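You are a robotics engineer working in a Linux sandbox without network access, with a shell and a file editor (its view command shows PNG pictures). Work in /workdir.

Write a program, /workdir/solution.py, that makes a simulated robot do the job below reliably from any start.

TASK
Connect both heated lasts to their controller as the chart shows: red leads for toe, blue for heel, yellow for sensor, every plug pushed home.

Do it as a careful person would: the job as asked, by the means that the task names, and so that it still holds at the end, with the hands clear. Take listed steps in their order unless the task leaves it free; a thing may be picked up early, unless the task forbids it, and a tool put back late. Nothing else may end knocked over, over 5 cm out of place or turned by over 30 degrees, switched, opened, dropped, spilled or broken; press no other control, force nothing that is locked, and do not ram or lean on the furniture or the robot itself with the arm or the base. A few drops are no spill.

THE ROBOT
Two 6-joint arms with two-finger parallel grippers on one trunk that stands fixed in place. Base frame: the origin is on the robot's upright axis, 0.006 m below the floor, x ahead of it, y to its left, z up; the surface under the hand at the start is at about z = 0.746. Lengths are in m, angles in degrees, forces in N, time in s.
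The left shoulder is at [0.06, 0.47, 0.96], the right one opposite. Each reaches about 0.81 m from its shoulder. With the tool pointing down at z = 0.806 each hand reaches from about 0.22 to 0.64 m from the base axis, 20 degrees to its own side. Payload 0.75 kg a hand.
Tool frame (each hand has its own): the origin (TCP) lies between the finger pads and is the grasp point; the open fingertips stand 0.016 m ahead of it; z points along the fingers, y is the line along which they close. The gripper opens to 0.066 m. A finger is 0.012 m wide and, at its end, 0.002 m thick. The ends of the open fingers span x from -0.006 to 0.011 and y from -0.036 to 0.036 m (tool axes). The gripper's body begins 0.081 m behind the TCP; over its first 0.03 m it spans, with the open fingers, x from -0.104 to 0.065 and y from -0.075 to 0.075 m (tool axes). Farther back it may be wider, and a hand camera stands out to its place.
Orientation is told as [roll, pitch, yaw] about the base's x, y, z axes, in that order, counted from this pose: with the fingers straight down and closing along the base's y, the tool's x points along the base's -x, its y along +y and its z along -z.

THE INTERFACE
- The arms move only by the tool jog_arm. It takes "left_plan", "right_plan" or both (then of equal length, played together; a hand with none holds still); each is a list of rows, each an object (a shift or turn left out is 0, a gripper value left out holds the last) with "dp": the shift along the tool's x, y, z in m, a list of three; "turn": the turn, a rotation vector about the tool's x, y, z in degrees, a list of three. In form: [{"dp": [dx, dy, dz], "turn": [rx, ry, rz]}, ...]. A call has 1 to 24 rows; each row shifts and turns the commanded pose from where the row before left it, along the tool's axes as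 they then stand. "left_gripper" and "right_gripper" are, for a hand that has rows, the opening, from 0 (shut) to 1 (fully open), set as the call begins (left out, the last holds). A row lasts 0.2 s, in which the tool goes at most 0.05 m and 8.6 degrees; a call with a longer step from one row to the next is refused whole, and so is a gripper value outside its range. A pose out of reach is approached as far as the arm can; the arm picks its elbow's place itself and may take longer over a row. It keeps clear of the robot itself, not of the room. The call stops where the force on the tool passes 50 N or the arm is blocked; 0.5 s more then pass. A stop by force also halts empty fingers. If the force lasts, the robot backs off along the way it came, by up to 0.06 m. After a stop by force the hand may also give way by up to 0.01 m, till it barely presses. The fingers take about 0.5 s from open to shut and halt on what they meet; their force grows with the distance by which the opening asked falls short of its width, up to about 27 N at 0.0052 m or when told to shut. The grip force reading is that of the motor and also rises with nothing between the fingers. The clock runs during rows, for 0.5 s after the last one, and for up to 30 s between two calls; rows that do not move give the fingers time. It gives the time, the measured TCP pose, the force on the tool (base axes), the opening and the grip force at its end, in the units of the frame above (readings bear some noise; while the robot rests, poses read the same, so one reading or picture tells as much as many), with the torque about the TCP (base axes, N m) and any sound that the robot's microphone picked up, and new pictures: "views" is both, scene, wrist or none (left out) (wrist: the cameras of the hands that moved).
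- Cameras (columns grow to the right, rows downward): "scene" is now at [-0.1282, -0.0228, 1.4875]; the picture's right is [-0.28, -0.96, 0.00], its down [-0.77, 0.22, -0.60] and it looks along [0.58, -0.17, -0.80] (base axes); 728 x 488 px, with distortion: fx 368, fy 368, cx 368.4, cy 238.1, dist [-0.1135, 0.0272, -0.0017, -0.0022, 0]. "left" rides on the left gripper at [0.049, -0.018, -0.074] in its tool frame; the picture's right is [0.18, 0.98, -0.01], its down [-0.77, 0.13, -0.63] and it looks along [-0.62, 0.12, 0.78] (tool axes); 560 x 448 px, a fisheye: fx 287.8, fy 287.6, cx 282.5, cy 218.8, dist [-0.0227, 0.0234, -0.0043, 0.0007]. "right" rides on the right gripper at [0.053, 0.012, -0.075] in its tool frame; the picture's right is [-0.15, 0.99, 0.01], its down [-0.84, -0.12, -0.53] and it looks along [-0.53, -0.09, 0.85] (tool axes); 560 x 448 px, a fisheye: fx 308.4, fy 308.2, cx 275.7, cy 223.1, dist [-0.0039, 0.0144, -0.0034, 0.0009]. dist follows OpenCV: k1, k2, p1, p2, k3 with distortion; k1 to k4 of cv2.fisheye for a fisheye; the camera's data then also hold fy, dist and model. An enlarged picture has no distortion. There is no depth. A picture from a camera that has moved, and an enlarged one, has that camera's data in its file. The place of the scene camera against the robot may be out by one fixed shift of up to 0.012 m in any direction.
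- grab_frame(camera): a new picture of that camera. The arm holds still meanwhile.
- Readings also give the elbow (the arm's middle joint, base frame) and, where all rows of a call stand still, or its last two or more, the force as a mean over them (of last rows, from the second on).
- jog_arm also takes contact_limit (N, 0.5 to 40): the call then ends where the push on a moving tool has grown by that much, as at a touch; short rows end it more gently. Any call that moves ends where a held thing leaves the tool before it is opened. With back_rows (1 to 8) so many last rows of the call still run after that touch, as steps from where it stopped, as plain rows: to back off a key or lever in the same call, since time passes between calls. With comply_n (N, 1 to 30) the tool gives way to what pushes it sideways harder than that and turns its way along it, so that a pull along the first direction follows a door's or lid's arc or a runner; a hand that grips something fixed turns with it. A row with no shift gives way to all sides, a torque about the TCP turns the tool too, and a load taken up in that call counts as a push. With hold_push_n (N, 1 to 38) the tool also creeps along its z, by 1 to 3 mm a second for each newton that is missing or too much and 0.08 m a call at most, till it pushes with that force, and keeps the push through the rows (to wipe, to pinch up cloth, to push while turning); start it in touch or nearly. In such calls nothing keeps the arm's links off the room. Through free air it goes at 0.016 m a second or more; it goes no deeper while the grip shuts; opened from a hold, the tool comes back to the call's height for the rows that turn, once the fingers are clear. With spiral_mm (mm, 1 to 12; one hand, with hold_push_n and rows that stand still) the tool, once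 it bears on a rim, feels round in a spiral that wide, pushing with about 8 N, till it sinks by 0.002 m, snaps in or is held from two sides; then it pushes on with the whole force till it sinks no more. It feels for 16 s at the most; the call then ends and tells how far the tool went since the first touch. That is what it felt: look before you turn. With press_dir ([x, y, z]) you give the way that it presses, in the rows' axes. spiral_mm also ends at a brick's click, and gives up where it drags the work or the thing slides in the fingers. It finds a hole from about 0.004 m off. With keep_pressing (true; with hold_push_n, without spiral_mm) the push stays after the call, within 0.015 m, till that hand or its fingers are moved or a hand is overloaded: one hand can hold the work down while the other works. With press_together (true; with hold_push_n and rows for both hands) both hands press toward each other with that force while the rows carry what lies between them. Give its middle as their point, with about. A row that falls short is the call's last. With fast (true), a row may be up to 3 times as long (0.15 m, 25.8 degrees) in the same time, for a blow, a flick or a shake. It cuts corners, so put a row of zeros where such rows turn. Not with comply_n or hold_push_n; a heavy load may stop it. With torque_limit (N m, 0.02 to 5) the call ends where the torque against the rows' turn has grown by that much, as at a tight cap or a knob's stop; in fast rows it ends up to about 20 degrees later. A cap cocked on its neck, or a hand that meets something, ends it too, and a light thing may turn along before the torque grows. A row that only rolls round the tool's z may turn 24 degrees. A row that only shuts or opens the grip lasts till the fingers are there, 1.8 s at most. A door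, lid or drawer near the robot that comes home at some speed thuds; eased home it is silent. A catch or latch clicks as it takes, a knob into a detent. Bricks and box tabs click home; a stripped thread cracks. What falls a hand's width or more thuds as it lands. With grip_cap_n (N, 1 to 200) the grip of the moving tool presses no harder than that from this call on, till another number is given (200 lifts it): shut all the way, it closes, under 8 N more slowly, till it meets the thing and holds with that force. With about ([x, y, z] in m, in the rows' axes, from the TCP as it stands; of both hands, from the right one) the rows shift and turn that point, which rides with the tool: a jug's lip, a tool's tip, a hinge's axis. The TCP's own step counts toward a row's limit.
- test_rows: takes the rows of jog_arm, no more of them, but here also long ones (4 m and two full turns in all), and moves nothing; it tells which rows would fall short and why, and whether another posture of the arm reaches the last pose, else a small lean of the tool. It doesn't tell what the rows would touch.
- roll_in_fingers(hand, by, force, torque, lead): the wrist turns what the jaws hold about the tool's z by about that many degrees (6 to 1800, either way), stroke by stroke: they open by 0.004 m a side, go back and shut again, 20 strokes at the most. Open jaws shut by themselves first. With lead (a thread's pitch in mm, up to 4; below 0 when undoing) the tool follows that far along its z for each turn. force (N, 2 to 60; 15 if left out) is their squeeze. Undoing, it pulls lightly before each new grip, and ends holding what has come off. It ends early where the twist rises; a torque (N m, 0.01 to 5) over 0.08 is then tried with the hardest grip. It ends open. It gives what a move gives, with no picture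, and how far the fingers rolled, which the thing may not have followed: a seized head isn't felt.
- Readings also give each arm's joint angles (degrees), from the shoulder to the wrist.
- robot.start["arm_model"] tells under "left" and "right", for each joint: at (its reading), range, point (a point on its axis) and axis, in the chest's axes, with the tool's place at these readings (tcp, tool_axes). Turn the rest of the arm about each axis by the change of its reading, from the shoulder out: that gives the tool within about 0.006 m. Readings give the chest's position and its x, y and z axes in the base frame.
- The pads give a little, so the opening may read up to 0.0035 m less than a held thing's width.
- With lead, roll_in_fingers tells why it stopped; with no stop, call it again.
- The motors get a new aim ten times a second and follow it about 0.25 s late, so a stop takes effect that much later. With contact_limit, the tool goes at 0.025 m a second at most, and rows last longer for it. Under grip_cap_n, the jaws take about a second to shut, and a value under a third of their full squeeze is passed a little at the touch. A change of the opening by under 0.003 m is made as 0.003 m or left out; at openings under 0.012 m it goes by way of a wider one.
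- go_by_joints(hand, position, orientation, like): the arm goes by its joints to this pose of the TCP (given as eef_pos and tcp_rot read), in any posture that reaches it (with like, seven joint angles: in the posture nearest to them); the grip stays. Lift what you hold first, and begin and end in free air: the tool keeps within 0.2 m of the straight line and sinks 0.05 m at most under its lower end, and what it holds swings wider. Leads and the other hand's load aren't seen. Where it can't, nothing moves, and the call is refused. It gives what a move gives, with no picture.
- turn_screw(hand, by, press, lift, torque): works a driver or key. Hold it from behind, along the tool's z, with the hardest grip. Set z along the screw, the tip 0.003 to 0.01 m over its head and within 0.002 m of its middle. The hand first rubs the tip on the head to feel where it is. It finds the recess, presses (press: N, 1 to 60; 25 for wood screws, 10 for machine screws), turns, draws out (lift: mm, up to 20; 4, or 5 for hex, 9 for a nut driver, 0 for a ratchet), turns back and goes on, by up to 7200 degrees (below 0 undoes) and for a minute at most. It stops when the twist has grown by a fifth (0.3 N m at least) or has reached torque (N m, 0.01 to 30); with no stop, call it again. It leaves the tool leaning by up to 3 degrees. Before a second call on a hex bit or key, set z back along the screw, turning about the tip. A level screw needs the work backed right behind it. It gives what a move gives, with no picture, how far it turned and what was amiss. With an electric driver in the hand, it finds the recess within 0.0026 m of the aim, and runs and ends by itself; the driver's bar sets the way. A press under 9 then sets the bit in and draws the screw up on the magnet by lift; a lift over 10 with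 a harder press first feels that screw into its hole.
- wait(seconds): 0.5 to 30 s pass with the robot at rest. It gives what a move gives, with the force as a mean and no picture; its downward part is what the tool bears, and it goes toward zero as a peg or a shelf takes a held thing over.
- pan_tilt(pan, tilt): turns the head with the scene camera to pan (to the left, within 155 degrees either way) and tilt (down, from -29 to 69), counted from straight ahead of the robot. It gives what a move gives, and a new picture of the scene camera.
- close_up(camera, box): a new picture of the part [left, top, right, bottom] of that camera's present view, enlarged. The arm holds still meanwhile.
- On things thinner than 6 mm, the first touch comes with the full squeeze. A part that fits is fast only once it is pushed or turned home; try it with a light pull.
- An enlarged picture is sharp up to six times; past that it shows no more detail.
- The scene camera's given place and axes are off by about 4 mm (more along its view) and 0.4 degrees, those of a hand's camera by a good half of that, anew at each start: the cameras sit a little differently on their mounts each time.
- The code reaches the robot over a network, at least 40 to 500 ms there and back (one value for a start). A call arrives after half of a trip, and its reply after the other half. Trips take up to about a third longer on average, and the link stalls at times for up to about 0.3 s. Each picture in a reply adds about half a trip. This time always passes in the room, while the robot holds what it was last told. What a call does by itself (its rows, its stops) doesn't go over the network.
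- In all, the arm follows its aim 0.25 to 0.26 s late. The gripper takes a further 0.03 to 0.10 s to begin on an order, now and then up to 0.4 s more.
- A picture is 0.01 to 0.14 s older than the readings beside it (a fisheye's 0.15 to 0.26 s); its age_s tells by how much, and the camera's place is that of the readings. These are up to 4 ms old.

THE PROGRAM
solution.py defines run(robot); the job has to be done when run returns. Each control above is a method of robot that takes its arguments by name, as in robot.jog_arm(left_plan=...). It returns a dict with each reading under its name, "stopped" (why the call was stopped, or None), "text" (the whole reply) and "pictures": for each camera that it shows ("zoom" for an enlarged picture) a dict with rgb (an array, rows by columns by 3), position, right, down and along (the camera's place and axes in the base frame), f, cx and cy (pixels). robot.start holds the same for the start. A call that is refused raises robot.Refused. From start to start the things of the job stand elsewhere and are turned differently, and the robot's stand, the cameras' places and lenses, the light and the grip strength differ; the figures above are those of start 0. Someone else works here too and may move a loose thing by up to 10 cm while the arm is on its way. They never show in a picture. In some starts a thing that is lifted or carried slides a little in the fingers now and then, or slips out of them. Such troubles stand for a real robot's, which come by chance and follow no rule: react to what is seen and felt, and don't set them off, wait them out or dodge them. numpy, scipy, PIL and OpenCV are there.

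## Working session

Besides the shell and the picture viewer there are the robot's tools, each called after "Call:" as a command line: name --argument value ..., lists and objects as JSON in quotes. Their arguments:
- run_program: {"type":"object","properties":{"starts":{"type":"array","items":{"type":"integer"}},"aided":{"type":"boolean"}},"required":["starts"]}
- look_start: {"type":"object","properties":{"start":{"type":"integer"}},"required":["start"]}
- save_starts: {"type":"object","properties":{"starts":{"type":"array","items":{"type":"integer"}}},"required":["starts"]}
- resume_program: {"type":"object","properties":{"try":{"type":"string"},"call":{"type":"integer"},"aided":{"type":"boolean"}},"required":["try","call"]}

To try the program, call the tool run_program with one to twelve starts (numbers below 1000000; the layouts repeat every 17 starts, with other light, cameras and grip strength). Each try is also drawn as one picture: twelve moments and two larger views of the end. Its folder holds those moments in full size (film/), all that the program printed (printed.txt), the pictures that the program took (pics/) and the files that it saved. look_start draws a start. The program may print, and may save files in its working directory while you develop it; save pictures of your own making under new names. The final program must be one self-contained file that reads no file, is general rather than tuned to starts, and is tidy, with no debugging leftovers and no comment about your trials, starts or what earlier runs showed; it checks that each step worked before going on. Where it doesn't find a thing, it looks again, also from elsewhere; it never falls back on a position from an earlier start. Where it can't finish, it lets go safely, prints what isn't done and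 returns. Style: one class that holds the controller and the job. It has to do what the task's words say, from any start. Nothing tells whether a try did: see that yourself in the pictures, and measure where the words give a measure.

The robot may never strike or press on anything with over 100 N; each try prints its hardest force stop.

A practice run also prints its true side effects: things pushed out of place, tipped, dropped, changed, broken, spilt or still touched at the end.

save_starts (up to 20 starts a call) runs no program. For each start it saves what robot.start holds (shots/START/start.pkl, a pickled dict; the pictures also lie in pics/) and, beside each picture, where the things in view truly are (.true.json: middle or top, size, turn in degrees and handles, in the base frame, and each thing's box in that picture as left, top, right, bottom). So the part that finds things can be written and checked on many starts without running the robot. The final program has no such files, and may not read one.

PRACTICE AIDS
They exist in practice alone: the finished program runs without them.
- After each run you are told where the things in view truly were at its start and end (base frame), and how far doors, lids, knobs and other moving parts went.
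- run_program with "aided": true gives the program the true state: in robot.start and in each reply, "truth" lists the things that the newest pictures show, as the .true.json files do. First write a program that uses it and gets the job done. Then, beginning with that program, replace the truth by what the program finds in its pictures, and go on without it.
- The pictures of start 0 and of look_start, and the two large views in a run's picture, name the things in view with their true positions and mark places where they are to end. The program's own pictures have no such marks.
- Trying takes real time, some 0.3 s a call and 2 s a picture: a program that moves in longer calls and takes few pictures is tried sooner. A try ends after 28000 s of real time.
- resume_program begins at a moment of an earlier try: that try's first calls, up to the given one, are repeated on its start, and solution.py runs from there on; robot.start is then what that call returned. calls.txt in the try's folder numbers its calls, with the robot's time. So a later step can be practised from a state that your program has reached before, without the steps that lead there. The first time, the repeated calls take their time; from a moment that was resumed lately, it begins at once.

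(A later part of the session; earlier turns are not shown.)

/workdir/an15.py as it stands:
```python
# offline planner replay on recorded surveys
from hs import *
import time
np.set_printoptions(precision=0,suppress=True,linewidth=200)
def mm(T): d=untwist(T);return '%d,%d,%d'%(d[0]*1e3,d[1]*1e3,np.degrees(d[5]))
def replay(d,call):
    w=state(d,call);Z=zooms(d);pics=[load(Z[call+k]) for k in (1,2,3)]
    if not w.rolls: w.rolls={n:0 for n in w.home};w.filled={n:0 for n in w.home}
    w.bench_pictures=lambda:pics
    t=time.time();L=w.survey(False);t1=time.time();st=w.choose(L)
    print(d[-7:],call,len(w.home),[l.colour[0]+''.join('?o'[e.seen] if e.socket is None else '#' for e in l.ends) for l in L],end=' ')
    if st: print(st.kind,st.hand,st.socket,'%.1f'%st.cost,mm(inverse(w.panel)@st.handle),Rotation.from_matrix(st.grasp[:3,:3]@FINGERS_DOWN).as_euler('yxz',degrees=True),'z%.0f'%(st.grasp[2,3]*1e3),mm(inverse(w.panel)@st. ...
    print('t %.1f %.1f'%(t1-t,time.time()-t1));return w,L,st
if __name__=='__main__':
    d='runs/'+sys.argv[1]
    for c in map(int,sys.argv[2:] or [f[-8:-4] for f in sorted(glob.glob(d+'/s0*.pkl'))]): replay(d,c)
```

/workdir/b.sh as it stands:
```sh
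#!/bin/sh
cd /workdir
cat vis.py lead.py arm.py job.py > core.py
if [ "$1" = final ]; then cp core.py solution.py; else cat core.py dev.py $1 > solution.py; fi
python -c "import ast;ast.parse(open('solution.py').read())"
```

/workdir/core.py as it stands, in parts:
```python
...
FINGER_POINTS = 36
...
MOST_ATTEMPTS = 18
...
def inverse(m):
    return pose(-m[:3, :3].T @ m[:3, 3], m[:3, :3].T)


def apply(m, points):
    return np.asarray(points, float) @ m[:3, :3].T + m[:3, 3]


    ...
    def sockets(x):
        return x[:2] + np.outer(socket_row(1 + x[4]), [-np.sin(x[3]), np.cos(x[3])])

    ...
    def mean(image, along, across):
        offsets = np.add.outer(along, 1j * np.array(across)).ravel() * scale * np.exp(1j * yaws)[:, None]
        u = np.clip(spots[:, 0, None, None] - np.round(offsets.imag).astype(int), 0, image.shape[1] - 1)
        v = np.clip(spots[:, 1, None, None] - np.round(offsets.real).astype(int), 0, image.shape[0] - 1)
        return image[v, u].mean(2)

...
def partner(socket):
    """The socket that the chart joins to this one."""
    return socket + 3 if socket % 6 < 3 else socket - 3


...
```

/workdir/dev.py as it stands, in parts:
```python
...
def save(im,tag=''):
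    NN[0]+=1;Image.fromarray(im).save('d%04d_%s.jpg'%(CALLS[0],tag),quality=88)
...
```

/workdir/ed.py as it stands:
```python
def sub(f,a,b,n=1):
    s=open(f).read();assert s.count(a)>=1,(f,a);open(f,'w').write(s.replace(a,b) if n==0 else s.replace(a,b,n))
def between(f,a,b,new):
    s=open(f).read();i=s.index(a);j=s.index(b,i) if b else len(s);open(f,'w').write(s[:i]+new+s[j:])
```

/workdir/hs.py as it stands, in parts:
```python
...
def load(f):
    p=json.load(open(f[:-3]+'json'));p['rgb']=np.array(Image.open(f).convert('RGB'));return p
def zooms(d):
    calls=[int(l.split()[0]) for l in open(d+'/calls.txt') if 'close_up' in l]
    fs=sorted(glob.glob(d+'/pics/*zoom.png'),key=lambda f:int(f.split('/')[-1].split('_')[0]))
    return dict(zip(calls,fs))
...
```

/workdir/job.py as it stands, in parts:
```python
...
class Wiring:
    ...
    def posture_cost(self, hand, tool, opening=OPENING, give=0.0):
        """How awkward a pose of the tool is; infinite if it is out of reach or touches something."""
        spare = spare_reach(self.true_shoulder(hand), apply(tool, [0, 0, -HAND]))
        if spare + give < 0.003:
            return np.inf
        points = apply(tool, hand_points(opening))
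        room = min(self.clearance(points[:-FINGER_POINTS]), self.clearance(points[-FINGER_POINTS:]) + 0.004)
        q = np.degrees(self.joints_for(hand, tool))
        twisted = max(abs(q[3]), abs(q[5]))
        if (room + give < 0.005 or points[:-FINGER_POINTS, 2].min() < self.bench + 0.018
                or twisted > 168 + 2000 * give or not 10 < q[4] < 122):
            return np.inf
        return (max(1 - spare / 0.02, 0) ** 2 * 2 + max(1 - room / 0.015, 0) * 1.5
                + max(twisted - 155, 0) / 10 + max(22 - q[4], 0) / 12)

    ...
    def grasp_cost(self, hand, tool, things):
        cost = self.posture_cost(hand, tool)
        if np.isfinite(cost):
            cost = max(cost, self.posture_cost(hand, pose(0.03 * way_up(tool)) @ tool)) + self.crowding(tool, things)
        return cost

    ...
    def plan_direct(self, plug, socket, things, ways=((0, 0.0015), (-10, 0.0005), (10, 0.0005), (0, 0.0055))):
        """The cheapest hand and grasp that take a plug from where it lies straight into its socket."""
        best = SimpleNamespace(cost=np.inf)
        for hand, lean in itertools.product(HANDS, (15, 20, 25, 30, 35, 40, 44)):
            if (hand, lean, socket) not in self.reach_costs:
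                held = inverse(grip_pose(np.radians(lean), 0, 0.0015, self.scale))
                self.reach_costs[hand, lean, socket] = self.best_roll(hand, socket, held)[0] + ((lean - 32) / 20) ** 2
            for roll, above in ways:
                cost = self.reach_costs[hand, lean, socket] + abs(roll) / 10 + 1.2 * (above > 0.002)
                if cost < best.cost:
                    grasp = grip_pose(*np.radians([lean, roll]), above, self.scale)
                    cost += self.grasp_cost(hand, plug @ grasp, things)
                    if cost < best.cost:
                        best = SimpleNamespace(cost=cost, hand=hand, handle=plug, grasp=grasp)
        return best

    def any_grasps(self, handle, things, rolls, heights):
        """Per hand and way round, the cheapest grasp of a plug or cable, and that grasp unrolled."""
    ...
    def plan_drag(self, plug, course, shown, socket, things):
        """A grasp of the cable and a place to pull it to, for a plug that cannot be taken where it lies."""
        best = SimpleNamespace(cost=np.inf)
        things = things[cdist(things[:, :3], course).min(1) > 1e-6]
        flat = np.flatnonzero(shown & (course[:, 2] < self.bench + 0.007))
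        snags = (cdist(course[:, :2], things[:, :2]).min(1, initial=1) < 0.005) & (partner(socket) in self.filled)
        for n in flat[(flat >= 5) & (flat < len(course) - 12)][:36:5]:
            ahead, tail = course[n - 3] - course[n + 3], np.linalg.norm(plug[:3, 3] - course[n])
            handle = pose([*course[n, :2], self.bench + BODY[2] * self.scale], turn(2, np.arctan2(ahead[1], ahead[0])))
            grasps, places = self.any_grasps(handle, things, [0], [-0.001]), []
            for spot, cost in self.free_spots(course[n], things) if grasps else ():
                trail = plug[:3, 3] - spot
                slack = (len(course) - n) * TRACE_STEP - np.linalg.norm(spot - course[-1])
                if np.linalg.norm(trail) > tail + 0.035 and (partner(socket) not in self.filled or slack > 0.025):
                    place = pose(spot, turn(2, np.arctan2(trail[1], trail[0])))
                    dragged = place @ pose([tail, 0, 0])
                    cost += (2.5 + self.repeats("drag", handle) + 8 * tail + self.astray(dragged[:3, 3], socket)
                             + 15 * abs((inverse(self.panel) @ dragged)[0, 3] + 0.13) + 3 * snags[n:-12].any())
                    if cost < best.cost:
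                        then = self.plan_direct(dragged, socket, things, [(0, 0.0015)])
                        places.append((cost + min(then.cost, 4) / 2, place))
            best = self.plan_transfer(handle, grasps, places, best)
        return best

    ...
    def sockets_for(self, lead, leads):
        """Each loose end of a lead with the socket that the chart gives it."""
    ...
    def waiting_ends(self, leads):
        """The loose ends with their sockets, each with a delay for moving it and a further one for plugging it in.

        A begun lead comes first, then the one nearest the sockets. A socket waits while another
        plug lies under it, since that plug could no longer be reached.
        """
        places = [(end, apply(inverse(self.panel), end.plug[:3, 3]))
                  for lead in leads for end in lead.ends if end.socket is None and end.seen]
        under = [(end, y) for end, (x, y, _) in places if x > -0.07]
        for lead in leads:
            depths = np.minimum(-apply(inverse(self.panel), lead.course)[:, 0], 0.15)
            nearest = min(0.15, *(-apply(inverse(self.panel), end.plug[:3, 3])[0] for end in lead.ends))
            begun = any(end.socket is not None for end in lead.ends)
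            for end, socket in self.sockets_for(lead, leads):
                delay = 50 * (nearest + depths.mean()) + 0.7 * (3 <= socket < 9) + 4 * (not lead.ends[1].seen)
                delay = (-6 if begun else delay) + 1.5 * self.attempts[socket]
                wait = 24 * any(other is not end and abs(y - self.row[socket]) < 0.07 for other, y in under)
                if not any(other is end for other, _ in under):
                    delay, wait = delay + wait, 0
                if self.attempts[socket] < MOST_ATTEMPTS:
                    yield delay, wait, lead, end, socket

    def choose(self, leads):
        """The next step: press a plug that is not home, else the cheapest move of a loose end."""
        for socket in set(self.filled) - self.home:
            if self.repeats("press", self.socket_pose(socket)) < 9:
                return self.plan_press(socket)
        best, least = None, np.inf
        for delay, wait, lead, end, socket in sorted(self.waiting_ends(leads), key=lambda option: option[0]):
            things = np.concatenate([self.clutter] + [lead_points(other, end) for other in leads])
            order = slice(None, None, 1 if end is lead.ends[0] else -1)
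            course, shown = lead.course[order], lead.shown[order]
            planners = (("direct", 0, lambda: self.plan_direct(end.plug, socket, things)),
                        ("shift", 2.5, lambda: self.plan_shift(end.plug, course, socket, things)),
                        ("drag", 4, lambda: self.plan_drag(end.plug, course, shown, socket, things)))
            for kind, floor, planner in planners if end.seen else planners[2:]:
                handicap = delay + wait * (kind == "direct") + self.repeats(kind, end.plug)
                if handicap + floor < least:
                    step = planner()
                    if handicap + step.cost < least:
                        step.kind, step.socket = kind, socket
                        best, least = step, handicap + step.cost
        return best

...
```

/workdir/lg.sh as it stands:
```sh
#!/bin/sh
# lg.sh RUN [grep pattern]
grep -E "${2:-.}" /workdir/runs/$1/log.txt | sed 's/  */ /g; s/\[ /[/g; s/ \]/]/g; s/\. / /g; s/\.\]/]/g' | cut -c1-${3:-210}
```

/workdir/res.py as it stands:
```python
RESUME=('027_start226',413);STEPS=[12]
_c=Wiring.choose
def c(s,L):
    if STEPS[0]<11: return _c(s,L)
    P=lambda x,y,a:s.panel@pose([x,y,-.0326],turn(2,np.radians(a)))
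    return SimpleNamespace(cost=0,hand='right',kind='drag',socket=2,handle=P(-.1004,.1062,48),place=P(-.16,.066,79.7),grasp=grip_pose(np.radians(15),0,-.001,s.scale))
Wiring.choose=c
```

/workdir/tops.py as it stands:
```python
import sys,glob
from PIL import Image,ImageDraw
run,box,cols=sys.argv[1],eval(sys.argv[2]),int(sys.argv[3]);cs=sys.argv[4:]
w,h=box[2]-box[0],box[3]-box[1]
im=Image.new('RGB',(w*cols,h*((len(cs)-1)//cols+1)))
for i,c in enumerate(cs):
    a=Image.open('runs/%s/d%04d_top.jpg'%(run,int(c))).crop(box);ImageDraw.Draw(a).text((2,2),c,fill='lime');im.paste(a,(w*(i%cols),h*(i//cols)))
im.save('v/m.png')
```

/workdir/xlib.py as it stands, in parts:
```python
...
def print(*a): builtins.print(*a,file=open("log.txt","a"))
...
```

```bash
cd /workdir && cat lead.py; sed -n 1,75p vis.py
```

```text
# ---------------------------------------------------------------- leads on the bench

def top_view(pics, cameras, level, low, high):
    """Joins pictures taken from one place into a view from above of the plane z = level, 1 mm a pixel."""
    eye = cameras[0][:3, 3]
    view = {"position": eye, "right": [0, -1, 0], "down": [-1, 0, 0], "along": [0, 0, -1],
            "f": (eye[2] - level) * 1000, "cx": (high[1] - eye[1]) * 1000, "cy": (high[0] - eye[0]) * 1000}
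    rows, columns = (int((high[k] - low[k]) * 250) for k in (0, 1))
    v, u = np.mgrid[:rows, :columns] * 0.004 + 0.0015
    points = np.stack([high[0] - v, high[1] - u, np.full(u.shape, level)], -1)
    joined, total = {name: 0 for name in COLOURS + ("light",)}, 0
    for pic, camera in zip(pics, cameras):
        pixels = project(pic, apply(inverse(camera), points)).astype(np.float32)
        pixels = cv2.resize(np.clip(pixels, -5000, 5000), None, fx=4, fy=4)
        size = np.float32(pic["rgb"].shape[1::-1]) - 1
        weight = np.clip(np.minimum(pixels, size - pixels).min(-1), 0, 60) ** 2
        total = total + weight
        for name in joined:
            joined[name] = joined[name] + weight * cv2.remap(layers(pic)[name], pixels, None, cv2.INTER_LINEAR)
    view["layers"] = {name: layer / np.maximum(total, 1e-6) for name, layer in joined.items()}
    return view


def cable_map(view, colour):
    """How much each pixel of a top view looks like a cable of that colour, from 0 to 1."""
    tint = np.maximum(layers(view)[colour], 0)
    ridge = tint - cv2.GaussianBlur(tint, (0, 0), 4)
    return np.clip(ridge / 0.15, 0, 1) * np.clip((tint - 0.15) / 0.3, 0, 1)


def find_plugs(view, colour, level, scale, allowed):
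    """Plugs that lie on the bench in a top view, as poses, the likeliest first."""
    camera = camera_pose(view)
    tint = np.clip((layers(view)[colour] - 0.15) / 0.25, 0, 1)
    light = layers(view)["light"]
    dark = np.clip(1.5 - 2 * light / (cv2.morphologyEx(light, cv2.MORPH_CLOSE, np.ones((15, 15))) + 0.02), 0, 1)
    dark = cv2.GaussianBlur(dark * (1 - 0.7 * tint), (0, 0), 1)
    cable = cv2.dilate(cable_map(view, colour), np.ones((3, 3)))
    spots = np.argwhere(cv2.blur(tint, (10, 10))[::2, ::2] > 0.65)[:, ::-1] * 2
    if not len(spots):
        return []
    places = on_plane(camera, rays(view, spots), 2, level)
    keep = allowed(places)
    spots, places = spots[keep], places[keep]
    yaws = np.radians(np.arange(0, 360, 6))

    def mean(image, along, across):
        offsets = np.add.outer(along, 1j * np.array(across)).ravel() * scale * np.exp(1j * yaws)[:, None]
        u = np.clip(spots[:, 0, None, None] - np.round(offsets.imag).astype(int), 0, image.shape[1] - 1)
        v = np.clip(spots[:, 1, None, None] - np.round(offsets.real).astype(int), 0, image.shape[0] - 1)
        return image[v, u].mean(2)

    body = mean(tint, [-11, -4, 4, 11], [-5, 0, 5]) - 0.5 * mean(tint, [-22, 22], [-9, 9])
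    score = (np.maximum(body, 0) ** 2 * (0.2 + mean(dark, [-21, -19, -17], [-1.5, 1.5]))
             * (0.2 + mean(cable, np.arange(-43, -26, 4), [0])))
    found = []
    while len(score) and score.max() > 0.45:
        k, n = np.unravel_index(np.argmax(score), score.shape)
        weight = np.maximum(score - 0.88 * score[k, n], 0) * (np.cos(yaws - yaws[n]) > 0.9)
        weight[np.linalg.norm(places - places[k], axis=1) > 0.008] = 0
        yaw = np.angle(weight.sum(0) @ np.exp(1j * yaws))
        found.append(pose(np.average(places, 0, weight.sum(1)), turn(2, yaw)))
        score[np.all(np.abs(apply(inverse(found[-1]), places)) < [0.022, 0.011, 1], axis=1)] = 0
    return found


def cable_start(plug, scale):
    """Where the cable leaves a plug and the way it heads there, as complex numbers x + iy."""
    return complex(*apply(plug, [-(BODY[0] + BOOT_LENGTH) * scale, 0, 0])[:2]), -complex(*unit(plug[:2, 0]))


def trace_cable(view, support, start, way):
    """Beam search along a cable; each step holds its places, headings, costs and parents."""
    origin = complex(view["position"][0] + view["cy"] / 1000, view["position"][1] + view["cx"] / 1000)
    bends = np.radians([0, -5, 5, -11, 11, -20, 20, -40, 40])
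    places = start + 1j * way * np.arange(-4, 5) * 0.001
    steps = [(places, np.full(9, way), np.arange(-4, 5) ** 2 * 0.1, None)]
    for _ in range(int(1.2 * CABLE / TRACE_STEP)):
        places, ways, costs, _ = steps[-1]
        ways = (ways[:, None] * np.exp(1j * bends)).ravel()
        places = np.repeat(places, len(bends)) + TRACE_STEP * ways
        pixels = (origin - places) * 1000
        costs = (costs[:, None] + np.minimum(5 * bends ** 2, 1.6)).ravel()
        costs += 1 - sample(support, np.c_[pixels.imag, pixels.real], 0.4)
        cells = (np.round(pixels.real / 2) * 2000 + np.round(pixels.imag / 2)) * 100 + np.round(np.angle(ways) * 7)
        order = np.argsort(costs)
        best = order[np.sort(np.unique(cells[order], return_index=True)[1])[:700]]
        steps.append((places[best], ways[best], costs[best], best // len(bends)))
    return steps


def cable_course(steps, end=None):
    """The cheapest traced course, to a given cable end if there is one, and its cost per step."""
    def costs(n):
        places, ways, cost, _ = steps[n]
        if end is None:
            return cost
        return cost + np.abs(places - end[0]) / 0.002 + 3 * np.abs(ways + end[1]) ** 2

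    whole = int(CABLE / TRACE_STEP)
    last = whole if end is None else min(range(int(0.8 * whole), len(steps)), key=lambda n: costs(n).min())
    k = np.argmin(costs(last))
    cost, course = costs(last)[k] / last, []
    for places, _, _, parents in steps[last:0:-1]:
        course.append(places[k])
        k = parents[k]
    return np.array(course[::-1]), cost


def partner(socket):
    """The socket that the chart joins to this one."""
    return socket + 3 if socket % 6 < 3 else socket - 3


def pair_ends(view, colour, ends):
    """Groups cable ends of one colour into leads, each with its cable's course in the top view."""
    covered = np.maximum.reduce([layers(view)[other] for other in COLOURS]) > 0.3
    covered[int(view["cy"] + (view["position"][0] - DECK_SHADOW) * 1000):] = True
    support = np.maximum(cable_map(view, colour), 0.45 * covered)
    traces = [trace_cable(view, support, *end.start) for end in ends]
    links = []
    for i, j in itertools.permutations(range(len(ends)), 2):
        course, cost = cable_course(traces[i], ends[j].start)
        if None not in (ends[i].socket, ends[j].socket):
            cost = -1 if ends[i].socket == partner(ends[j].socket) else 1
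        links.append((cost, i, j, course))
    pairs, singles, free = [], {}, set(range(len(ends)))
    for i, end in enumerate(ends):
        course, cost = cable_course(traces[i])
        if cost < 0.6 or end.socket is not None:
            singles[i] = ([end], course)
    for cost, i, j, course in sorted(links, key=lambda link: link[0]):
        too_many = len(pairs) + len(free & set(singles)) > 2 and {i, j} <= set(singles)
        if cost < (0.9 if too_many else 0.55) and {i, j} <= free:
            free -= {i, j}
            pairs.append(([ends[i], ends[j]], course))
    for i in sorted(free & set(singles)):
        shared = [np.mean(np.abs(singles[i][1][:, None] - course).min(1) < 0.004) for _, course in pairs]
        if max(shared, default=0) < 0.6 or ends[i].socket is not None:
            pairs.append(singles[i])
    return pairs


def lift_course(course, ends, eye, bench):
    """Points on top of a cable, from its course in the top view; it rises toward a filled socket."""
    along = np.arange(len(course)) * TRACE_STEP
    rise = np.zeros(len(course))
    for end, distance in zip(ends, (along, along[::-1])):
        if end.socket is not None:
            rise = np.maximum(rise, (SOCKET_HEIGHT - 0.002) * ease(1 - distance / 0.14))
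    points = np.c_[course.real, course.imag, np.full(len(course), bench + BODY[2])]
    return points + (eye - points) * ((rise - 0.0025) / (eye[2] - bench))[:, None]


def lead_points(lead, taken):
    """Points on top of a lead, each with the cost of touching it, but for the end that is to be taken."""
    course = lead.course
    if any(end is taken for end in lead.ends):
        course = course[25:] if taken is lead.ends[0] else course[:-25]
    top = np.array([[x, y, 1] for x in (-1, -0.5, 0, 0.5, 1) for y in (-1, 1)] + [[-1.5, 0, 0.5], [1.7, 0, 0.4]]) * BODY
    plugs = [apply(end.plug, top) for end in lead.ends if end is not taken and end.seen]
    return np.concatenate([np.insert(course, 3, 1.5, 1)] + [np.insert(points, 3, 3, 1) for points in plugs])


def other_things(view, leads, bench, panel):
    """Points on the coloured things that belong to no lead, each with the cost of touching it."""
    tint = np.maximum.reduce([layers(view)[colour] for colour in COLOURS]).astype(np.float32)
    blobs = cv2.morphologyEx(tint, cv2.MORPH_TOPHAT, np.ones((41, 41))) > 0.25
    blobs = cv2.morphologyEx(blobs.astype(np.uint8), cv2.MORPH_OPEN, np.ones((9, 9)))
    spots = np.argwhere(blobs[::4, ::4])[:, ::-1] * 4
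    if not len(spots):
        return np.zeros((0, 4))
    points = on_plane(camera_pose(view), rays(view, spots), 2, bench + 0.012)
    local = apply(inverse(panel), points)
    points = points[(local[:, 0] > BENCH_FRONT) & ((local[:, 0] < -0.015) | (local[:, 1] > 0.45))]
    for end in (end for lead in leads for end in lead.ends if end.seen):
        points = points[np.any(np.abs(apply(inverse(end.plug), points)) > [0.023, 0.019, 1], axis=1)]
    return np.insert(np.r_[points, points + [0, 0, 0.014]], 3, 4.5, 1)
"""Connects two heated lasts to their controller with six colour-coded leads.

The head camera finds the row of sockets and follows each cable from plug to plug. Each hand first
learns on the sockets how its readings are off. Then, one plug at a time and with a new look before
each step, a hand homes in on the plug, measures how it sits in the fingers, guides its pin to the
socket by sight and pushes until it is heard to snap in. A plug that lies awkwardly is first laid
down elsewhere or drawn out by its cable.

Poses are 4 x 4 matrices; lengths are in metres.
"""
import collections
import contextlib
import functools
import itertools
from types import SimpleNamespace

import cv2
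import numpy as np
from scipy import ndimage
from scipy.spatial.distance import cdist
from scipy.spatial.transform import Rotation

# The sockets are numbered from left to right: four groups, each with toe, heel and sensor.
COLOURS = ("red", "blue", "yellow")
GROUPS = ("left last", "controller's left side", "controller's right side", "right last")

# Nominal sizes of the equipment; those of sockets and plugs are multiplied by one measured scale.
PITCH = 0.046
SOCKET_HEIGHT = 0.040
RING_OUTER, RING_INNER = 0.0125, 0.00725
UNIT_SPACING = 0.29
BODY = np.array([0.0135, 0.007, 0.007])
BODY_ROUND = 0.0025
BOOT_LENGTH, BOOT_WIDE, BOOT_NARROW = 0.009, 0.0046, 0.00325
PIN = {"red": 0.0093, "blue": 0.0093, "yellow": 0.0135}
CABLE, CABLE_RADIUS = 0.305, 0.0023
TRACE_STEP = 0.004

# The arms and hands.
HANDS = ("left", "right")
UPPER_ARM = np.array([0.05955, 0, 0.3])
FOREARM, HAND, FINGERTIP, FULL_OPENING, PAD_GIVE = 0.3, 0.1998, 0.016, 0.066, 0.0006
FINGER_EDGE = ((0.011, 0.0007, 0.01), (-0.003, 0.0028, -0.037))
FINGER_POINTS = 36
PALM = np.array([[[-0.034, -0.075, -0.11], [0.034, 0.075, -0.086]], [[0.03, -0.028, -0.09], [0.066, 0.028, -0.066]]])
FINGERS_DOWN = np.diag([-1.0, 1, -1])
MOST_LEAN = np.radians(69.5)

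# How the joints trail their aims: N m a radian, sag a metre of lever, friction, and the waist's limit.
STIFFNESS = np.array([75, 220, 200, 60, 37, 10.4])
SAG = np.radians([0, 2.3, 1.4, 3.5, 4, 0])
STICTION = np.radians([0.25, 0.76, 0.45, 0, 0, 0])
MOST_LAG = np.radians(6.9)

# How far off the shoulder's place, the joints' zeros, their sag and the camera's mount may be.
ERROR_WIDTHS = np.r_[[0.01] * 3, np.radians([1.5, 1.5, 1.5, 3, 3, 3, 1, 1.5, 1.5, 4, 4, 1]), [0.002] * 3, [0.004] * 3]

# How the hands work.
PARKED = {"left": (0.3, 0.5, 1.06), "right": (0.3, -0.5, 1.06)}
OPENING, SHUT = 0.026, 0.001
MOST_SKEW = np.radians(12)
MOST_ATTEMPTS = 18

# What the hands keep clear of: the robot's own deck (base frame) and the equipment (panel frame).
DECK = np.array([[[-1, -1, 0], [0.182, 1, 0.835]]])
UNITS = np.array([[[0, -0.158, -1], [0.13, 0.158, 0.085]],
                  [[0, -0.425, -1], [0.11, 0.425, 0.057]],
                  [[0.01, 0.17, -1], [0.1, 0.425, 0.15]],
                  [[0.01, -0.425, -1], [0.1, -0.17, 0.15]],
                  [[0.13, -0.23, -1], [0.4, 1, 0.4]]])
PLUGGED = np.array([[-0.042, -0.006, -0.006], [0, 0.006, 0.006]])
BENCH_FRONT, BENCH_SIDE = -0.28, 0.47
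DECK_SHADOW = 0.24
```

```bash
cd /workdir && python tops.py 034_start243 "(50,60,750,520)" 2 299 317 350 437
```

```text
(no output)
```

View /workdir/v/m.png

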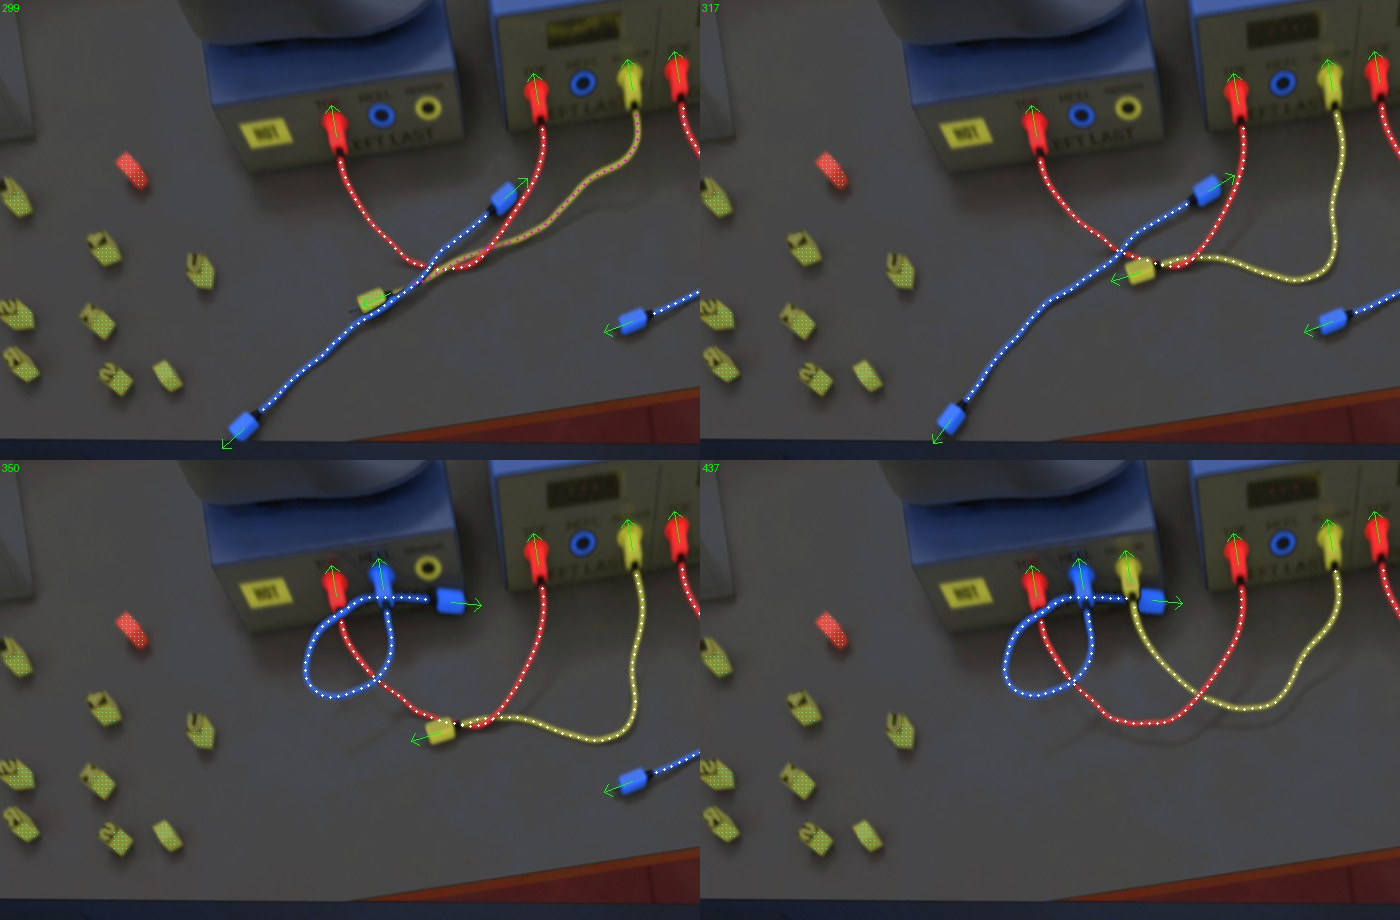

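```bash
cd /workdir && cat hs.py; python - <<'E'
from hs import *
from PIL import Image
Z=zooms('runs/034_start243')
print([k for k in Z if 345<k<352 or 434<k<441])
a=load(Z[348])['rgb'];b=load(Z[438])['rgb']
print(a.shape)
Image.fromarray(np.concatenate([a,b],1)).save('v/m.png')
E
```

```text
from core import *
import pickle,json,glob,sys,re
from PIL import Image
def load(f):
    p=json.load(open(f[:-3]+'json'));p['rgb']=np.array(Image.open(f).convert('RGB'));return p
def zooms(d):
    calls=[int(l.split()[0]) for l in open(d+'/calls.txt') if 'close_up' in l]
    fs=sorted(glob.glob(d+'/pics/*zoom.png'),key=lambda f:int(f.split('/')[-1].split('_')[0]))
    return dict(zip(calls,fs))
def state(d,call=None):
    fs=sorted(glob.glob(d+'/s0*.pkl'));f=fs[0] if call is None else [f for f in fs if int(f[-8:-4])<=call][-1]
    s=pickle.load(open(f,'rb'));w=Wiring(SimpleNamespace(start=pickle.load(open('shots/0/start.pkl','rb')),Refused=ValueError))
    for p in s['lenses'].values(): p['rgb']=np.zeros(p['rgb'],np.uint8)
    for h in HANDS: w.arms[h].__dict__.update(s['arms'][h].__dict__)
    del s['arms'],s['reach_costs'];w.__dict__.update(s);return w
def helds(d):
    Z=zooms(d);w=state(d)
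    for l in open(d+'/log.txt'):
        t=l.split()
        if 'STEP' in l: h,c,so=t[2],t[3],int(t[4]);g=[float(x) for x in re.search(r'grasp \[(.*?)\]',l).group(1).split()];sh='SHIFT' in l;n=0
        if len(t)>1 and t[1]=='held' and not sh:
            G=grip_pose(np.radians(-g[0]),0,0.0015+0.0002*abs(g[1]),OPENING,w.scale)
            yield SimpleNamespace(w=w,h=h,c=c,so=so,held=inverse(G),f=Z[int(t[0])],call=int(t[0]),n=n,op=float(t[-2]));n+=1
[348, 349, 350, 435, 436, 437, 438, 439, 440]
(485, 728, 3)
```

View /workdir/v/m.png

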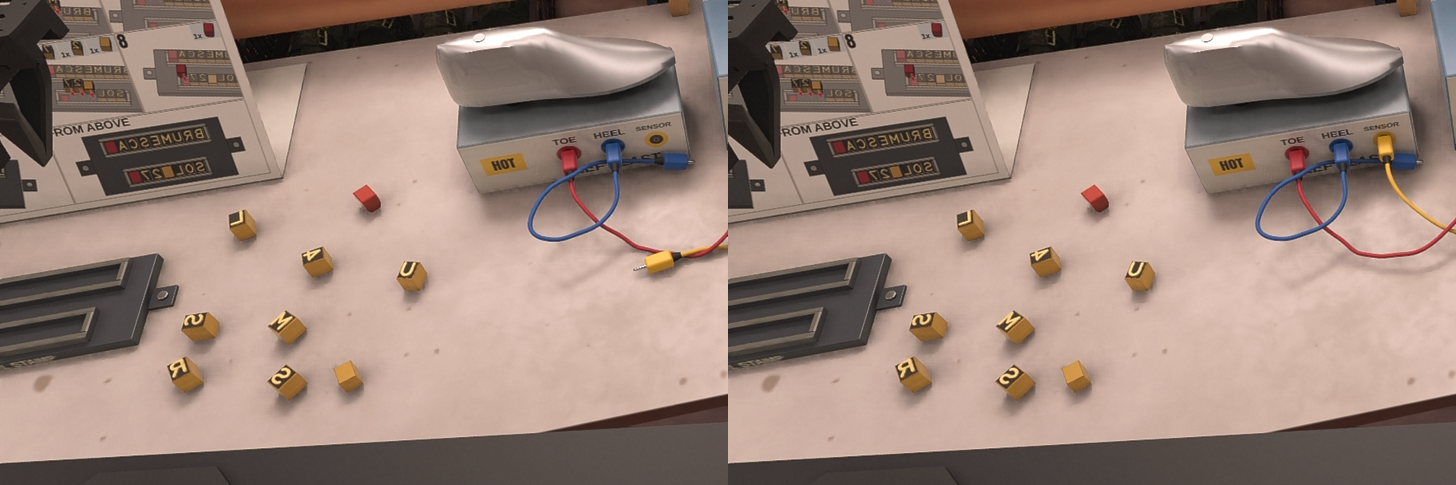

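```bash
cd /workdir && python - <<'E'
from ed import *
sub('job.py',"points[:-FINGER_POINTS, 2].min() < self.bench + 0.018","points[:-FINGER_POINTS, 2].min() + 2 * give < self.bench + 0.018")
sub('job.py','''                    cost += self.grasp_cost(hand, plug @ grasp, things)
                    if cost < best.cost:
                        best = SimpleNamespace(cost=cost, hand=hand, handle=plug, grasp=grasp)''','''                    cost += sum(step.socket == socket and np.allclose(step.grasp, grasp) for step in self.tried)
                    cost += self.grasp_cost(hand, plug @ grasp, things)
                    if cost < best.cost:
                        best = SimpleNamespace(cost=cost, hand=hand, handle=plug, grasp=grasp)''')
sub('job.py',"[:36:5]:","[::5]:")
sub('job.py',"self.any_grasps(handle, things, [0], [-0.001]), []","self.any_grasps(handle, things, (0, -10, 10), [-0.001]), []")
sub('job.py','''                if np.linalg.norm(trail) > tail + 0.035 and (partner(socket) not in self.filled or slack > 0.025):''','''                gain = np.linalg.norm(trail) - tail
                if gain > 0.015 and (partner(socket) not in self.filled or slack > 0.025):''')
sub('job.py','''                             + 15 * abs((inverse(self.panel) @ dragged)[0, 3] + 0.13) + 3 * snags[n:-12].any())''','''                             + 15 * abs((inverse(self.panel) @ dragged)[0, 3] + 0.13) + 3 * snags[n:-12].any()
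                             + 6 * (gain < 0.035 or n > 45))''')
between('job.py','''        A begun lead comes first, then''','''    def choose''','''        A begun lead comes first, then the one nearest the sockets. A socket waits while another
        plug lies under it, since that plug could no longer be reached. A lead's far end waits
        while its near end lies close to the sockets, since the cable would push that one closer.
        """
        places = [(end, apply(inverse(self.panel), end.plug[:3, 3]))
                  for lead in leads for end in lead.ends if end.socket is None and end.seen]
        under = [(end, y) for end, (x, y, _) in places if x > -0.07]
        for lead in leads:
            depths = np.minimum(-apply(inverse(self.panel), lead.course)[:, 0], 0.15)
            nearest = min(0.15, *(-apply(inverse(self.panel), end.plug[:3, 3])[0] for end in lead.ends))
            begun = any(end.socket is not None for end in lead.ends)
            close = [end for end in lead.ends if any(other is end for other, _ in under)]
            for end, socket in self.sockets_for(lead, leads):
                delay = 50 * (nearest + depths.mean()) + 0.7 * (3 <= socket < 9) + 4 * (not lead.ends[1].seen)
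                delay = (-6 if begun else delay) + 1.5 * self.attempts[socket]
                wait = 24 * any(other is not end and abs(y - self.row[socket]) < 0.07 for other, y in under)
                if not any(other is end for other in close):
                    delay, wait = delay + max(wait, 8 * len(close)), 0
                if self.attempts[socket] < MOST_ATTEMPTS:
                    yield delay, wait, lead, end, socket

''')
E
./b.sh; python an15.py 034_start243 314 347 437; python an15.py 034_start258 344 | tail -3; ./lg.sh 034_start258 "STEP|END" 160 | sed -n '12,18p'
```

```text
tart243 314 7 ['r##', 'r##', 'boo', 'boo', 'y##', 'y#o'] direct left 4 1.9 -64,153,-67 [-30.   0.  -0.] z11  t 1.0 0.1
tart243 347 8 ['r##', 'r##', 'boo', 'bo#', 'y##', 'y#o'] drag left 4 13.7 -32,350,-29 [-30.  10.  -0.] z11 -160,310,-35 t 1.0 0.8
tart243 437 11 ['r##', 'r##', 'b##', 'bo#', 'y##', 'y##'] drag left 4 14.0 -29,352,-26 [-30.  10.  -0.] z11 -159,312,-35 t 1.0 0.9
tart258 344 9 ['r##', 'r##', 'b##', 'bo?', 'y##', 'yo#'] direct right 11 0.9 -163,-330,-93 [-40.   0.  -0.] z11  t 1.0 0.0
 323 STEP right yellow 11 cost 0.8 at [-169.4 -370.4 -32.3] [-0 -0 -108] grasp [-44 0 -0] z10 
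 330 STEP right yellow 11 cost 2.6 at [-169.4 -370.4 -32.3] [-0 -0 -108] grasp [-15 0 -0] z11 SHIFT-shift [-160 -330.4 -32.3] [-0 -0 -98]
 347 STEP right yellow 11 cost 0.8 at [-163.6 -330.9 -32.3] [-0 -0 -93.1] grasp [-44 0 -0] z10 
 354 STEP right yellow 11 cost 2.4 at [-163.6 -330.9 -32.3] [-0 -0 -93.1] grasp [-15 0 -0] z11 SHIFT-shift [-160 -330.9 -32.3] [0 0 -89.6]
 371 STEP right yellow 11 cost 0.8 at [-163.2 -329.4 -32.3] [0 0 -87.1] grasp [-44 0 -0] z10 
 378 STEP right yellow 11 cost 2.4 at [-163.2 -329.4 -32.3] [0 0 -87.1] grasp [-15 0 -0] z11 SHIFT-shift [-160 -329.4 -32.3] [0 0 -89.2]
 395 STEP right yellow 11 cost 0.8 at [-163.6 -330.3 -32.3] [0 0 -88.3] grasp [-44 0 -0] z10 
```

```bash
cd /workdir && echo "RESUME=('034_start243',434);STEPS=[8]" > res.py && ./b.sh res.py && ls runs/034_start243/s04*
```

```text
runs/034_start243/s0405.pkl
runs/034_start243/s0434.pkl
runs/034_start243/s0437.pkl
```

Call:
resume_program --try "034_start243" --call 434

```text
start 243: the program ran to its end; ended at 1325 s after 151 calls; force stops 0; side effects: none; picture: runs/035_start243/film.png
truly, at the start (base frame, m): red lead middle [0.439, 0.081, 0.74]; red plug middle [0.467, 0.251, 0.742], turned -166.0 degrees; red plug middle [0.441, -0.092, 0.742], turned -4.0 degrees; blue lead middle [0.395, 0.211, 0.74]; blue plug middle [0.258, 0.307, 0.742], turned -83.0 degrees; blue plug middle [0.483, 0.065, 0.742], turned -71.0 degrees; yellow lead middle [0.506, 0.08, 0.738]; yellow plug middle [0.494, 0.255, 0.742], turned -12.0 degrees; yellow plug middle [0.522, -0.087, 0.742], turned -143.0 degrees; red lead middle [0.539, -0.295, 0.738]; red plug middle [0.523, -0.121, 0.742], turned -63.0 degrees; red plug middle [0.571, -0.465, 0.742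], turned 138.0 degrees; blue lead middle [0.408, -0.222, 0.738]; blue plug middle [0.342, -0.061, 0.742], turned -20.0 degrees; blue plug middle [0.497, -0.37, 0.742], turned -80.0 degrees; yellow lead middle [0.489, -0.298, 0.739]
truly, at the end (base frame, m): red lead middle [0.433, 0.118, 0.76]; red plug middle [0.495, 0.226, 0.776], turned 14.0 degrees; red plug middle [0.528, 0.033, 0.777], turned -178.0 degrees; blue lead middle [0.461, 0.2, 0.764]; blue plug middle [0.503, 0.181, 0.777], turned 97.0 degrees; blue plug middle [0.521, 0.109, 0.745], turned -73.0 degrees; yellow lead middle [0.449, 0.027, 0.76]; yellow plug middle [0.512, 0.137, 0.777], turned 83.0 degrees; yellow plug middle [0.544, -0.057, 0.777], turned 119.0 degrees; red lead middle [0.486, -0.211, 0.763]; red plug middle [0.55, -0.102, 0.777], turned 37.0 degrees; red plug middle [0.581, -0.295, 0.777], turned -91.0 degrees; blue lead middle [0.493, -0.253, 0.765]; blue plug middle [0.557, -0.147, 0.777], turned 34.0 degrees; blue plug middle [0.588, -0.34, 0.777], turned -80.0 degrees; yellow lead middle [0.5, -0.3, 0.76]
```

```bash
cd /workdir && ./lg.sh 035_start243 "STEP|SETBACK|END|grip|!!" 170; ls runs/035_start243/pics | head -30 | tr '\n' ' '; ls runs/035_start243/*top* | sed 's/.*d0//' | tr '\n' ' '
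```

```text
 437 STEP left blue 4 cost 13.9 at [-30.6 351.8 -32.5] [0 0 -30.6] grasp [-30 10 -0] z11 SHIFT-drag [-160 311.8 -32.5] [0 0 -35.7]
 439 SETBACK the cable is not where it was
 440 grip 0.0 21.7
 446 STEP left blue 4 cost 17.0 at [-29.2 350 -32.5] [0 0 -30.7] grasp [-30 10 -0] z11 SHIFT-drag [-160 310 -32.5] [0 0 -35.4]
 448 SETBACK the cable is not where it was
 449 grip 0.0 22.2
 455 STEP left blue 4 cost 19.7 at [-46.1 356.6 -32.5] [0 0 -6.3] grasp [15 -10 180] z11 SHIFT-drag [-160 316.6 -32.5] [0 0 -37.9]
 458 SETBACK the cable is not where it was
 459 grip 0.0 22.1
 482 STEP left blue 4 cost 17.6 at [-21.2 338 -32.5] [0 0 -46.2] grasp [-42 0 -0] z8 SHIFT-drag [-90 378 -32.5] [0 0 -62.4]
 485 SETBACK the cable is not where it was
 486 grip 0.0 22.2
 509 STEP left blue 4 cost 22.1 at [-37.5 351.5 -32.5] [0 0 -25.9] grasp [-30 10 -0] z11 SHIFT-drag [-160 311.5 -32.5] [0 0 -33.7]
 511 SETBACK the cable is not where it was
 512 grip 0.0 21.5
 534 STEP left blue 4 cost 25.1 at [-36.7 350.1 -32.5] [0 0 -24] grasp [-30 10 -0] z11 SHIFT-drag [-160 310.1 -32.5] [0 0 -34.1]
 536 SETBACK the cable is not where it was
 537 grip 0.0 22.3
 559 STEP left blue 4 cost 27.1 at [-54.2 353 -32.5] [0 0 16] grasp [-30 0 -0] z9 SHIFT-drag [-90 353 -32.5] [0 0 -58]
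 563 grip 0.0 19.7
 563 SETBACK the fingers did not close on the cable
 566 grip 0.0 22.0
 572 STEP left blue 4 cost 31.1 at [-44 344.3 -32.5] [0 0 -24] grasp [-30 10 -0] z11 SHIFT-drag [-160 304.3 -32.5] [0 0 -40]
 576 grip 0.0 21.2
 576 SETBACK the fingers did not close on the cable
 579 grip 0.0 22.0
 585 END 11 missing [4] steps 24 t=1243
489_zoom.json 489_zoom.png 490_zoom.json 490_zoom.png 491_zoom.json 491_zoom.png 493_zoom.json 493_zoom.png 498_zoom.json 498_zoom.png 499_zoom.json 499_zoom.png 500_zoom.json 500_zoom.png 502_zoom.json 502_zoom.png 508_zoom.json 508_zoom.png 509_zoom.json 509_zoom.png 510_zoom.json 510_zoom.png 513_zoom.json 513_zoom.png 519_zoom.json 519_zoom.png 520_zoom.json 520_zoom.png 521_zoom.json 521_zoom.png 437_top.jpg 446_top.jpg 455_top.jpg 482_top.jpg 509_top.jpg 534_top.jpg 559_top.jpg 572_top.jpg 585_top.jpg 
```

```bash
cd /workdir && cat mont.py; cd runs/035_start243/pics; python ../../../mont.py /workdir/v/m.png 3 0.7 493_zoom.png 513_zoom.png $(ls *left.png | head -1); ls | grep png | tr '\n' ' '
```

```text
import sys
from PIL import Image, ImageDraw
def mont(fs,out,cols=2,scale=1.0,label=True):
    ims=[Image.open(f).convert('RGB') if isinstance(f,str) else Image.fromarray(f) for f in fs]
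    ims=[i.resize((int(i.width*scale),int(i.height*scale)),Image.LANCZOS) for i in ims]
    w=max(i.width for i in ims);h=max(i.height for i in ims)
    W=Image.new('RGB',(w*cols,h*((len(ims)+cols-1)//cols)))
    for k,i in enumerate(ims):
        if label and isinstance(fs[k],str): ImageDraw.Draw(i).text((3,3),fs[k].split('/')[-1],fill=(0,255,0))
        W.paste(i,((k%cols)*w,(k//cols)*h))
    W.save(out)
if __name__=='__main__':
    mont(sys.argv[4:],sys.argv[1],int(sys.argv[2]),float(sys.argv[3]))
489_zoom.png 490_zoom.png 491_zoom.png 493_zoom.png 498_zoom.png 499_zoom.png 500_zoom.png 502_zoom.png 508_zoom.png 509_zoom.png 510_zoom.png 513_zoom.png 519_zoom.png 520_zoom.png 521_zoom.png 523_left.png 528_left.png 532_right.png 536_right.png 541_zoom.png 548_zoom.png 549_zoom.png 550_zoom.png 552_left.png 556_left.png 560_right.png 564_right.png 568_zoom.png 574_zoom.png 575_zoom.png 576_zoom.png 578_left.png 582_left.png 586_right.png 590_right.png 594_zoom.png 600_zoom.png 601_zoom.png 602_zoom.png 604_left.png 608_left.png 612_right.png 616_right.png 620_zoom.png 630_zoom.png 631_zoom.png 632_zoom.png 634_zoom.png 643_zoom.png 644_zoom.png 645_zoom.png 
```

View /workdir/v/m.png

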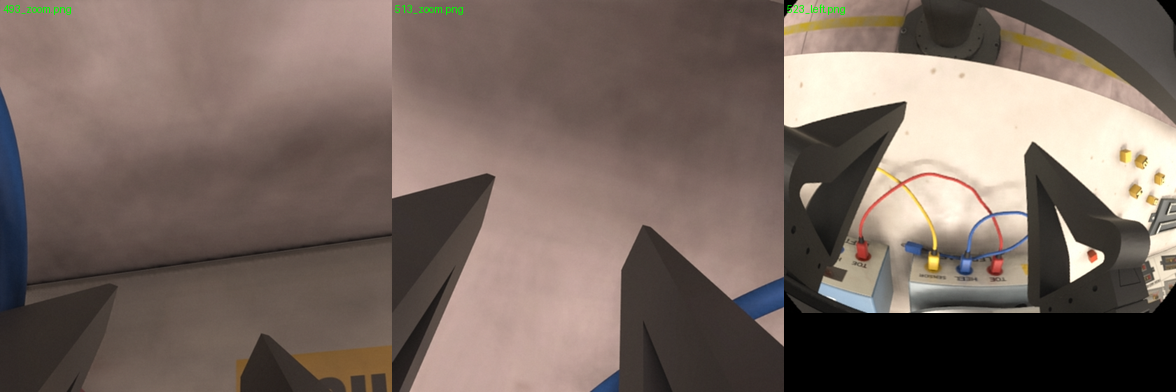

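```bash
cd /workdir && for d in runs/02[0-37]* runs/034*; do [ -f $d/log.txt ] && awk -v r=$(basename $d) '/STEP/{if(dr)print r,c,res; dr=($0~/SHIFT-drag/); c=$1; res="ok"} /SETBACK/{res=$0} END{if(dr)print r,c,res}' $d/log.txt; done; cat runs/02[0-37]*/log.txt runs/034*/log.txt | grep SETBACK | sed 's/.*SETBACK//' | cut -c1-50 | sort | uniq -c | sort -rn; cat runs/02[0-37]*/log.txt runs/034*/log.txt | grep END | awk '{print $(NF-1)}' | sort -n | uniq -c | tr '\n' ';'
```

```text
020_start3 177 ok
020_start6 69 ok
020_start6 203 ok
020_start6 431 ok
020_start7 497 ok
020_start7 512 ok
021_start12 206 ok
021_start12 220 ok
021_start12 260 ok
021_start12 274 ok
021_start14 360 ok
021_start15 309 ok
022_start104 354 ok
022_start105 323 ok
022_start105 367 ok
022_start105 382 ok
022_start105 398 ok
022_start105 414 ok
022_start105 428  433   SETBACK the fingers did not close on the cable
022_start105 441  443   SETBACK the cable is not where it was
022_start105 448  450   SETBACK the cable is not where it was
022_start105 455  462   SETBACK stopped in row 12 (right hand): the force on the tool passed its limit at 50 N (the readings are from after the stop); the commanded pose is now the measured one
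022_start107 399 ok
022_start108 346 ok
022_start108 417 ok
022_start108 431 ok
022_start108 445 ok
022_start108 461  466   SETBACK the fingers did not close on the cable
022_start108 474  479   SETBACK the fingers did not close on the cable
022_start108 487  491   SETBACK the fingers did not close on the cable
022_start108 498  502   SETBACK the fingers did not close on the cable
022_start108 509 ok
022_start108 525 ok
022_start109 346 ok
022_start109 493 ok
022_start109 508 ok
023_start117 228 ok
023_start117 244 ok
023_start122 236 ok
023_start125 142 ok
023_start126 453 ok
027_start207 180 ok
027_start207 255 ok
027_start208 341  346   SETBACK the fingers did not close on the cable
027_start208 366  371   SETBACK the fingers did not close on the cable
027_start208 505  509   SETBACK the fingers did not close on the cable
027_start208 528  532   SETBACK the fingers did not close on the cable
027_start208 551  556   SETBACK the fingers did not close on the cable
027_start208 575  580   SETBACK the fingers did not close on the cable
027_start208 600  605   SETBACK the fingers did not close on the cable
027_start208 625  630   SETBACK the fingers did not close on the cable
027_start208 650  655   SETBACK the fingers did not close on the cable
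027_start208 674  677   SETBACK the cable is not where it was
027_start208 695  699   SETBACK the fingers did not close on the cable
027_start208 718  723   SETBACK the fingers did not close on the cable
027_start208 743  748   SETBACK the fingers did not close on the cable
027_start208 768  771   SETBACK the cable is not where it was
027_start209 356  361   SETBACK the fingers did not close on the cable
027_start209 369  374   SETBACK the fingers did not close on the cable
027_start209 382 ok
027_start211 418 ok
027_start214 365 ok
027_start219 201 ok
027_start224 174 ok
027_start224 270 ok
027_start224 305  307   SETBACK the cable is not where it was
027_start224 383  385   SETBACK the cable is not where it was
027_start224 405  407   SETBACK the cable is not where it was
027_start226 351 ok
027_start226 401 ok
027_start226 416 ok
027_start228 412 ok
034_start241 257 ok
034_start242 135 ok
034_start243 299 ok
034_start244 149 ok
034_start244 234 ok
034_start258 235 ok
034_start258 402 ok
034_start258 470 ok
034_start259 133  138   SETBACK the fingers did not close on the cable
034_start259 152  157   SETBACK the fingers did not close on the cable
034_start259 171 ok
034_start259 210 ok
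034_start260 400 ok
     21  the fingers did not close on the cable
     15  the plug lies out of reach
      9  the fingers did not close on the plug's sides
      7  the cable is not where it was
      4  the plug is not where it was
      1  the pin did not go in
      1  stopped in row 12 (right hand): the force on the 
      1  stopped in row 1 (right hand): the arm was blocke
      2 0;      5 12;     15 13;      7 14;     12 15;      6 16;      5 17;      2 18;      1 19;      1 20;      1 21;      2 23;      1 24;      1 25;      1 30;      1 31;
```

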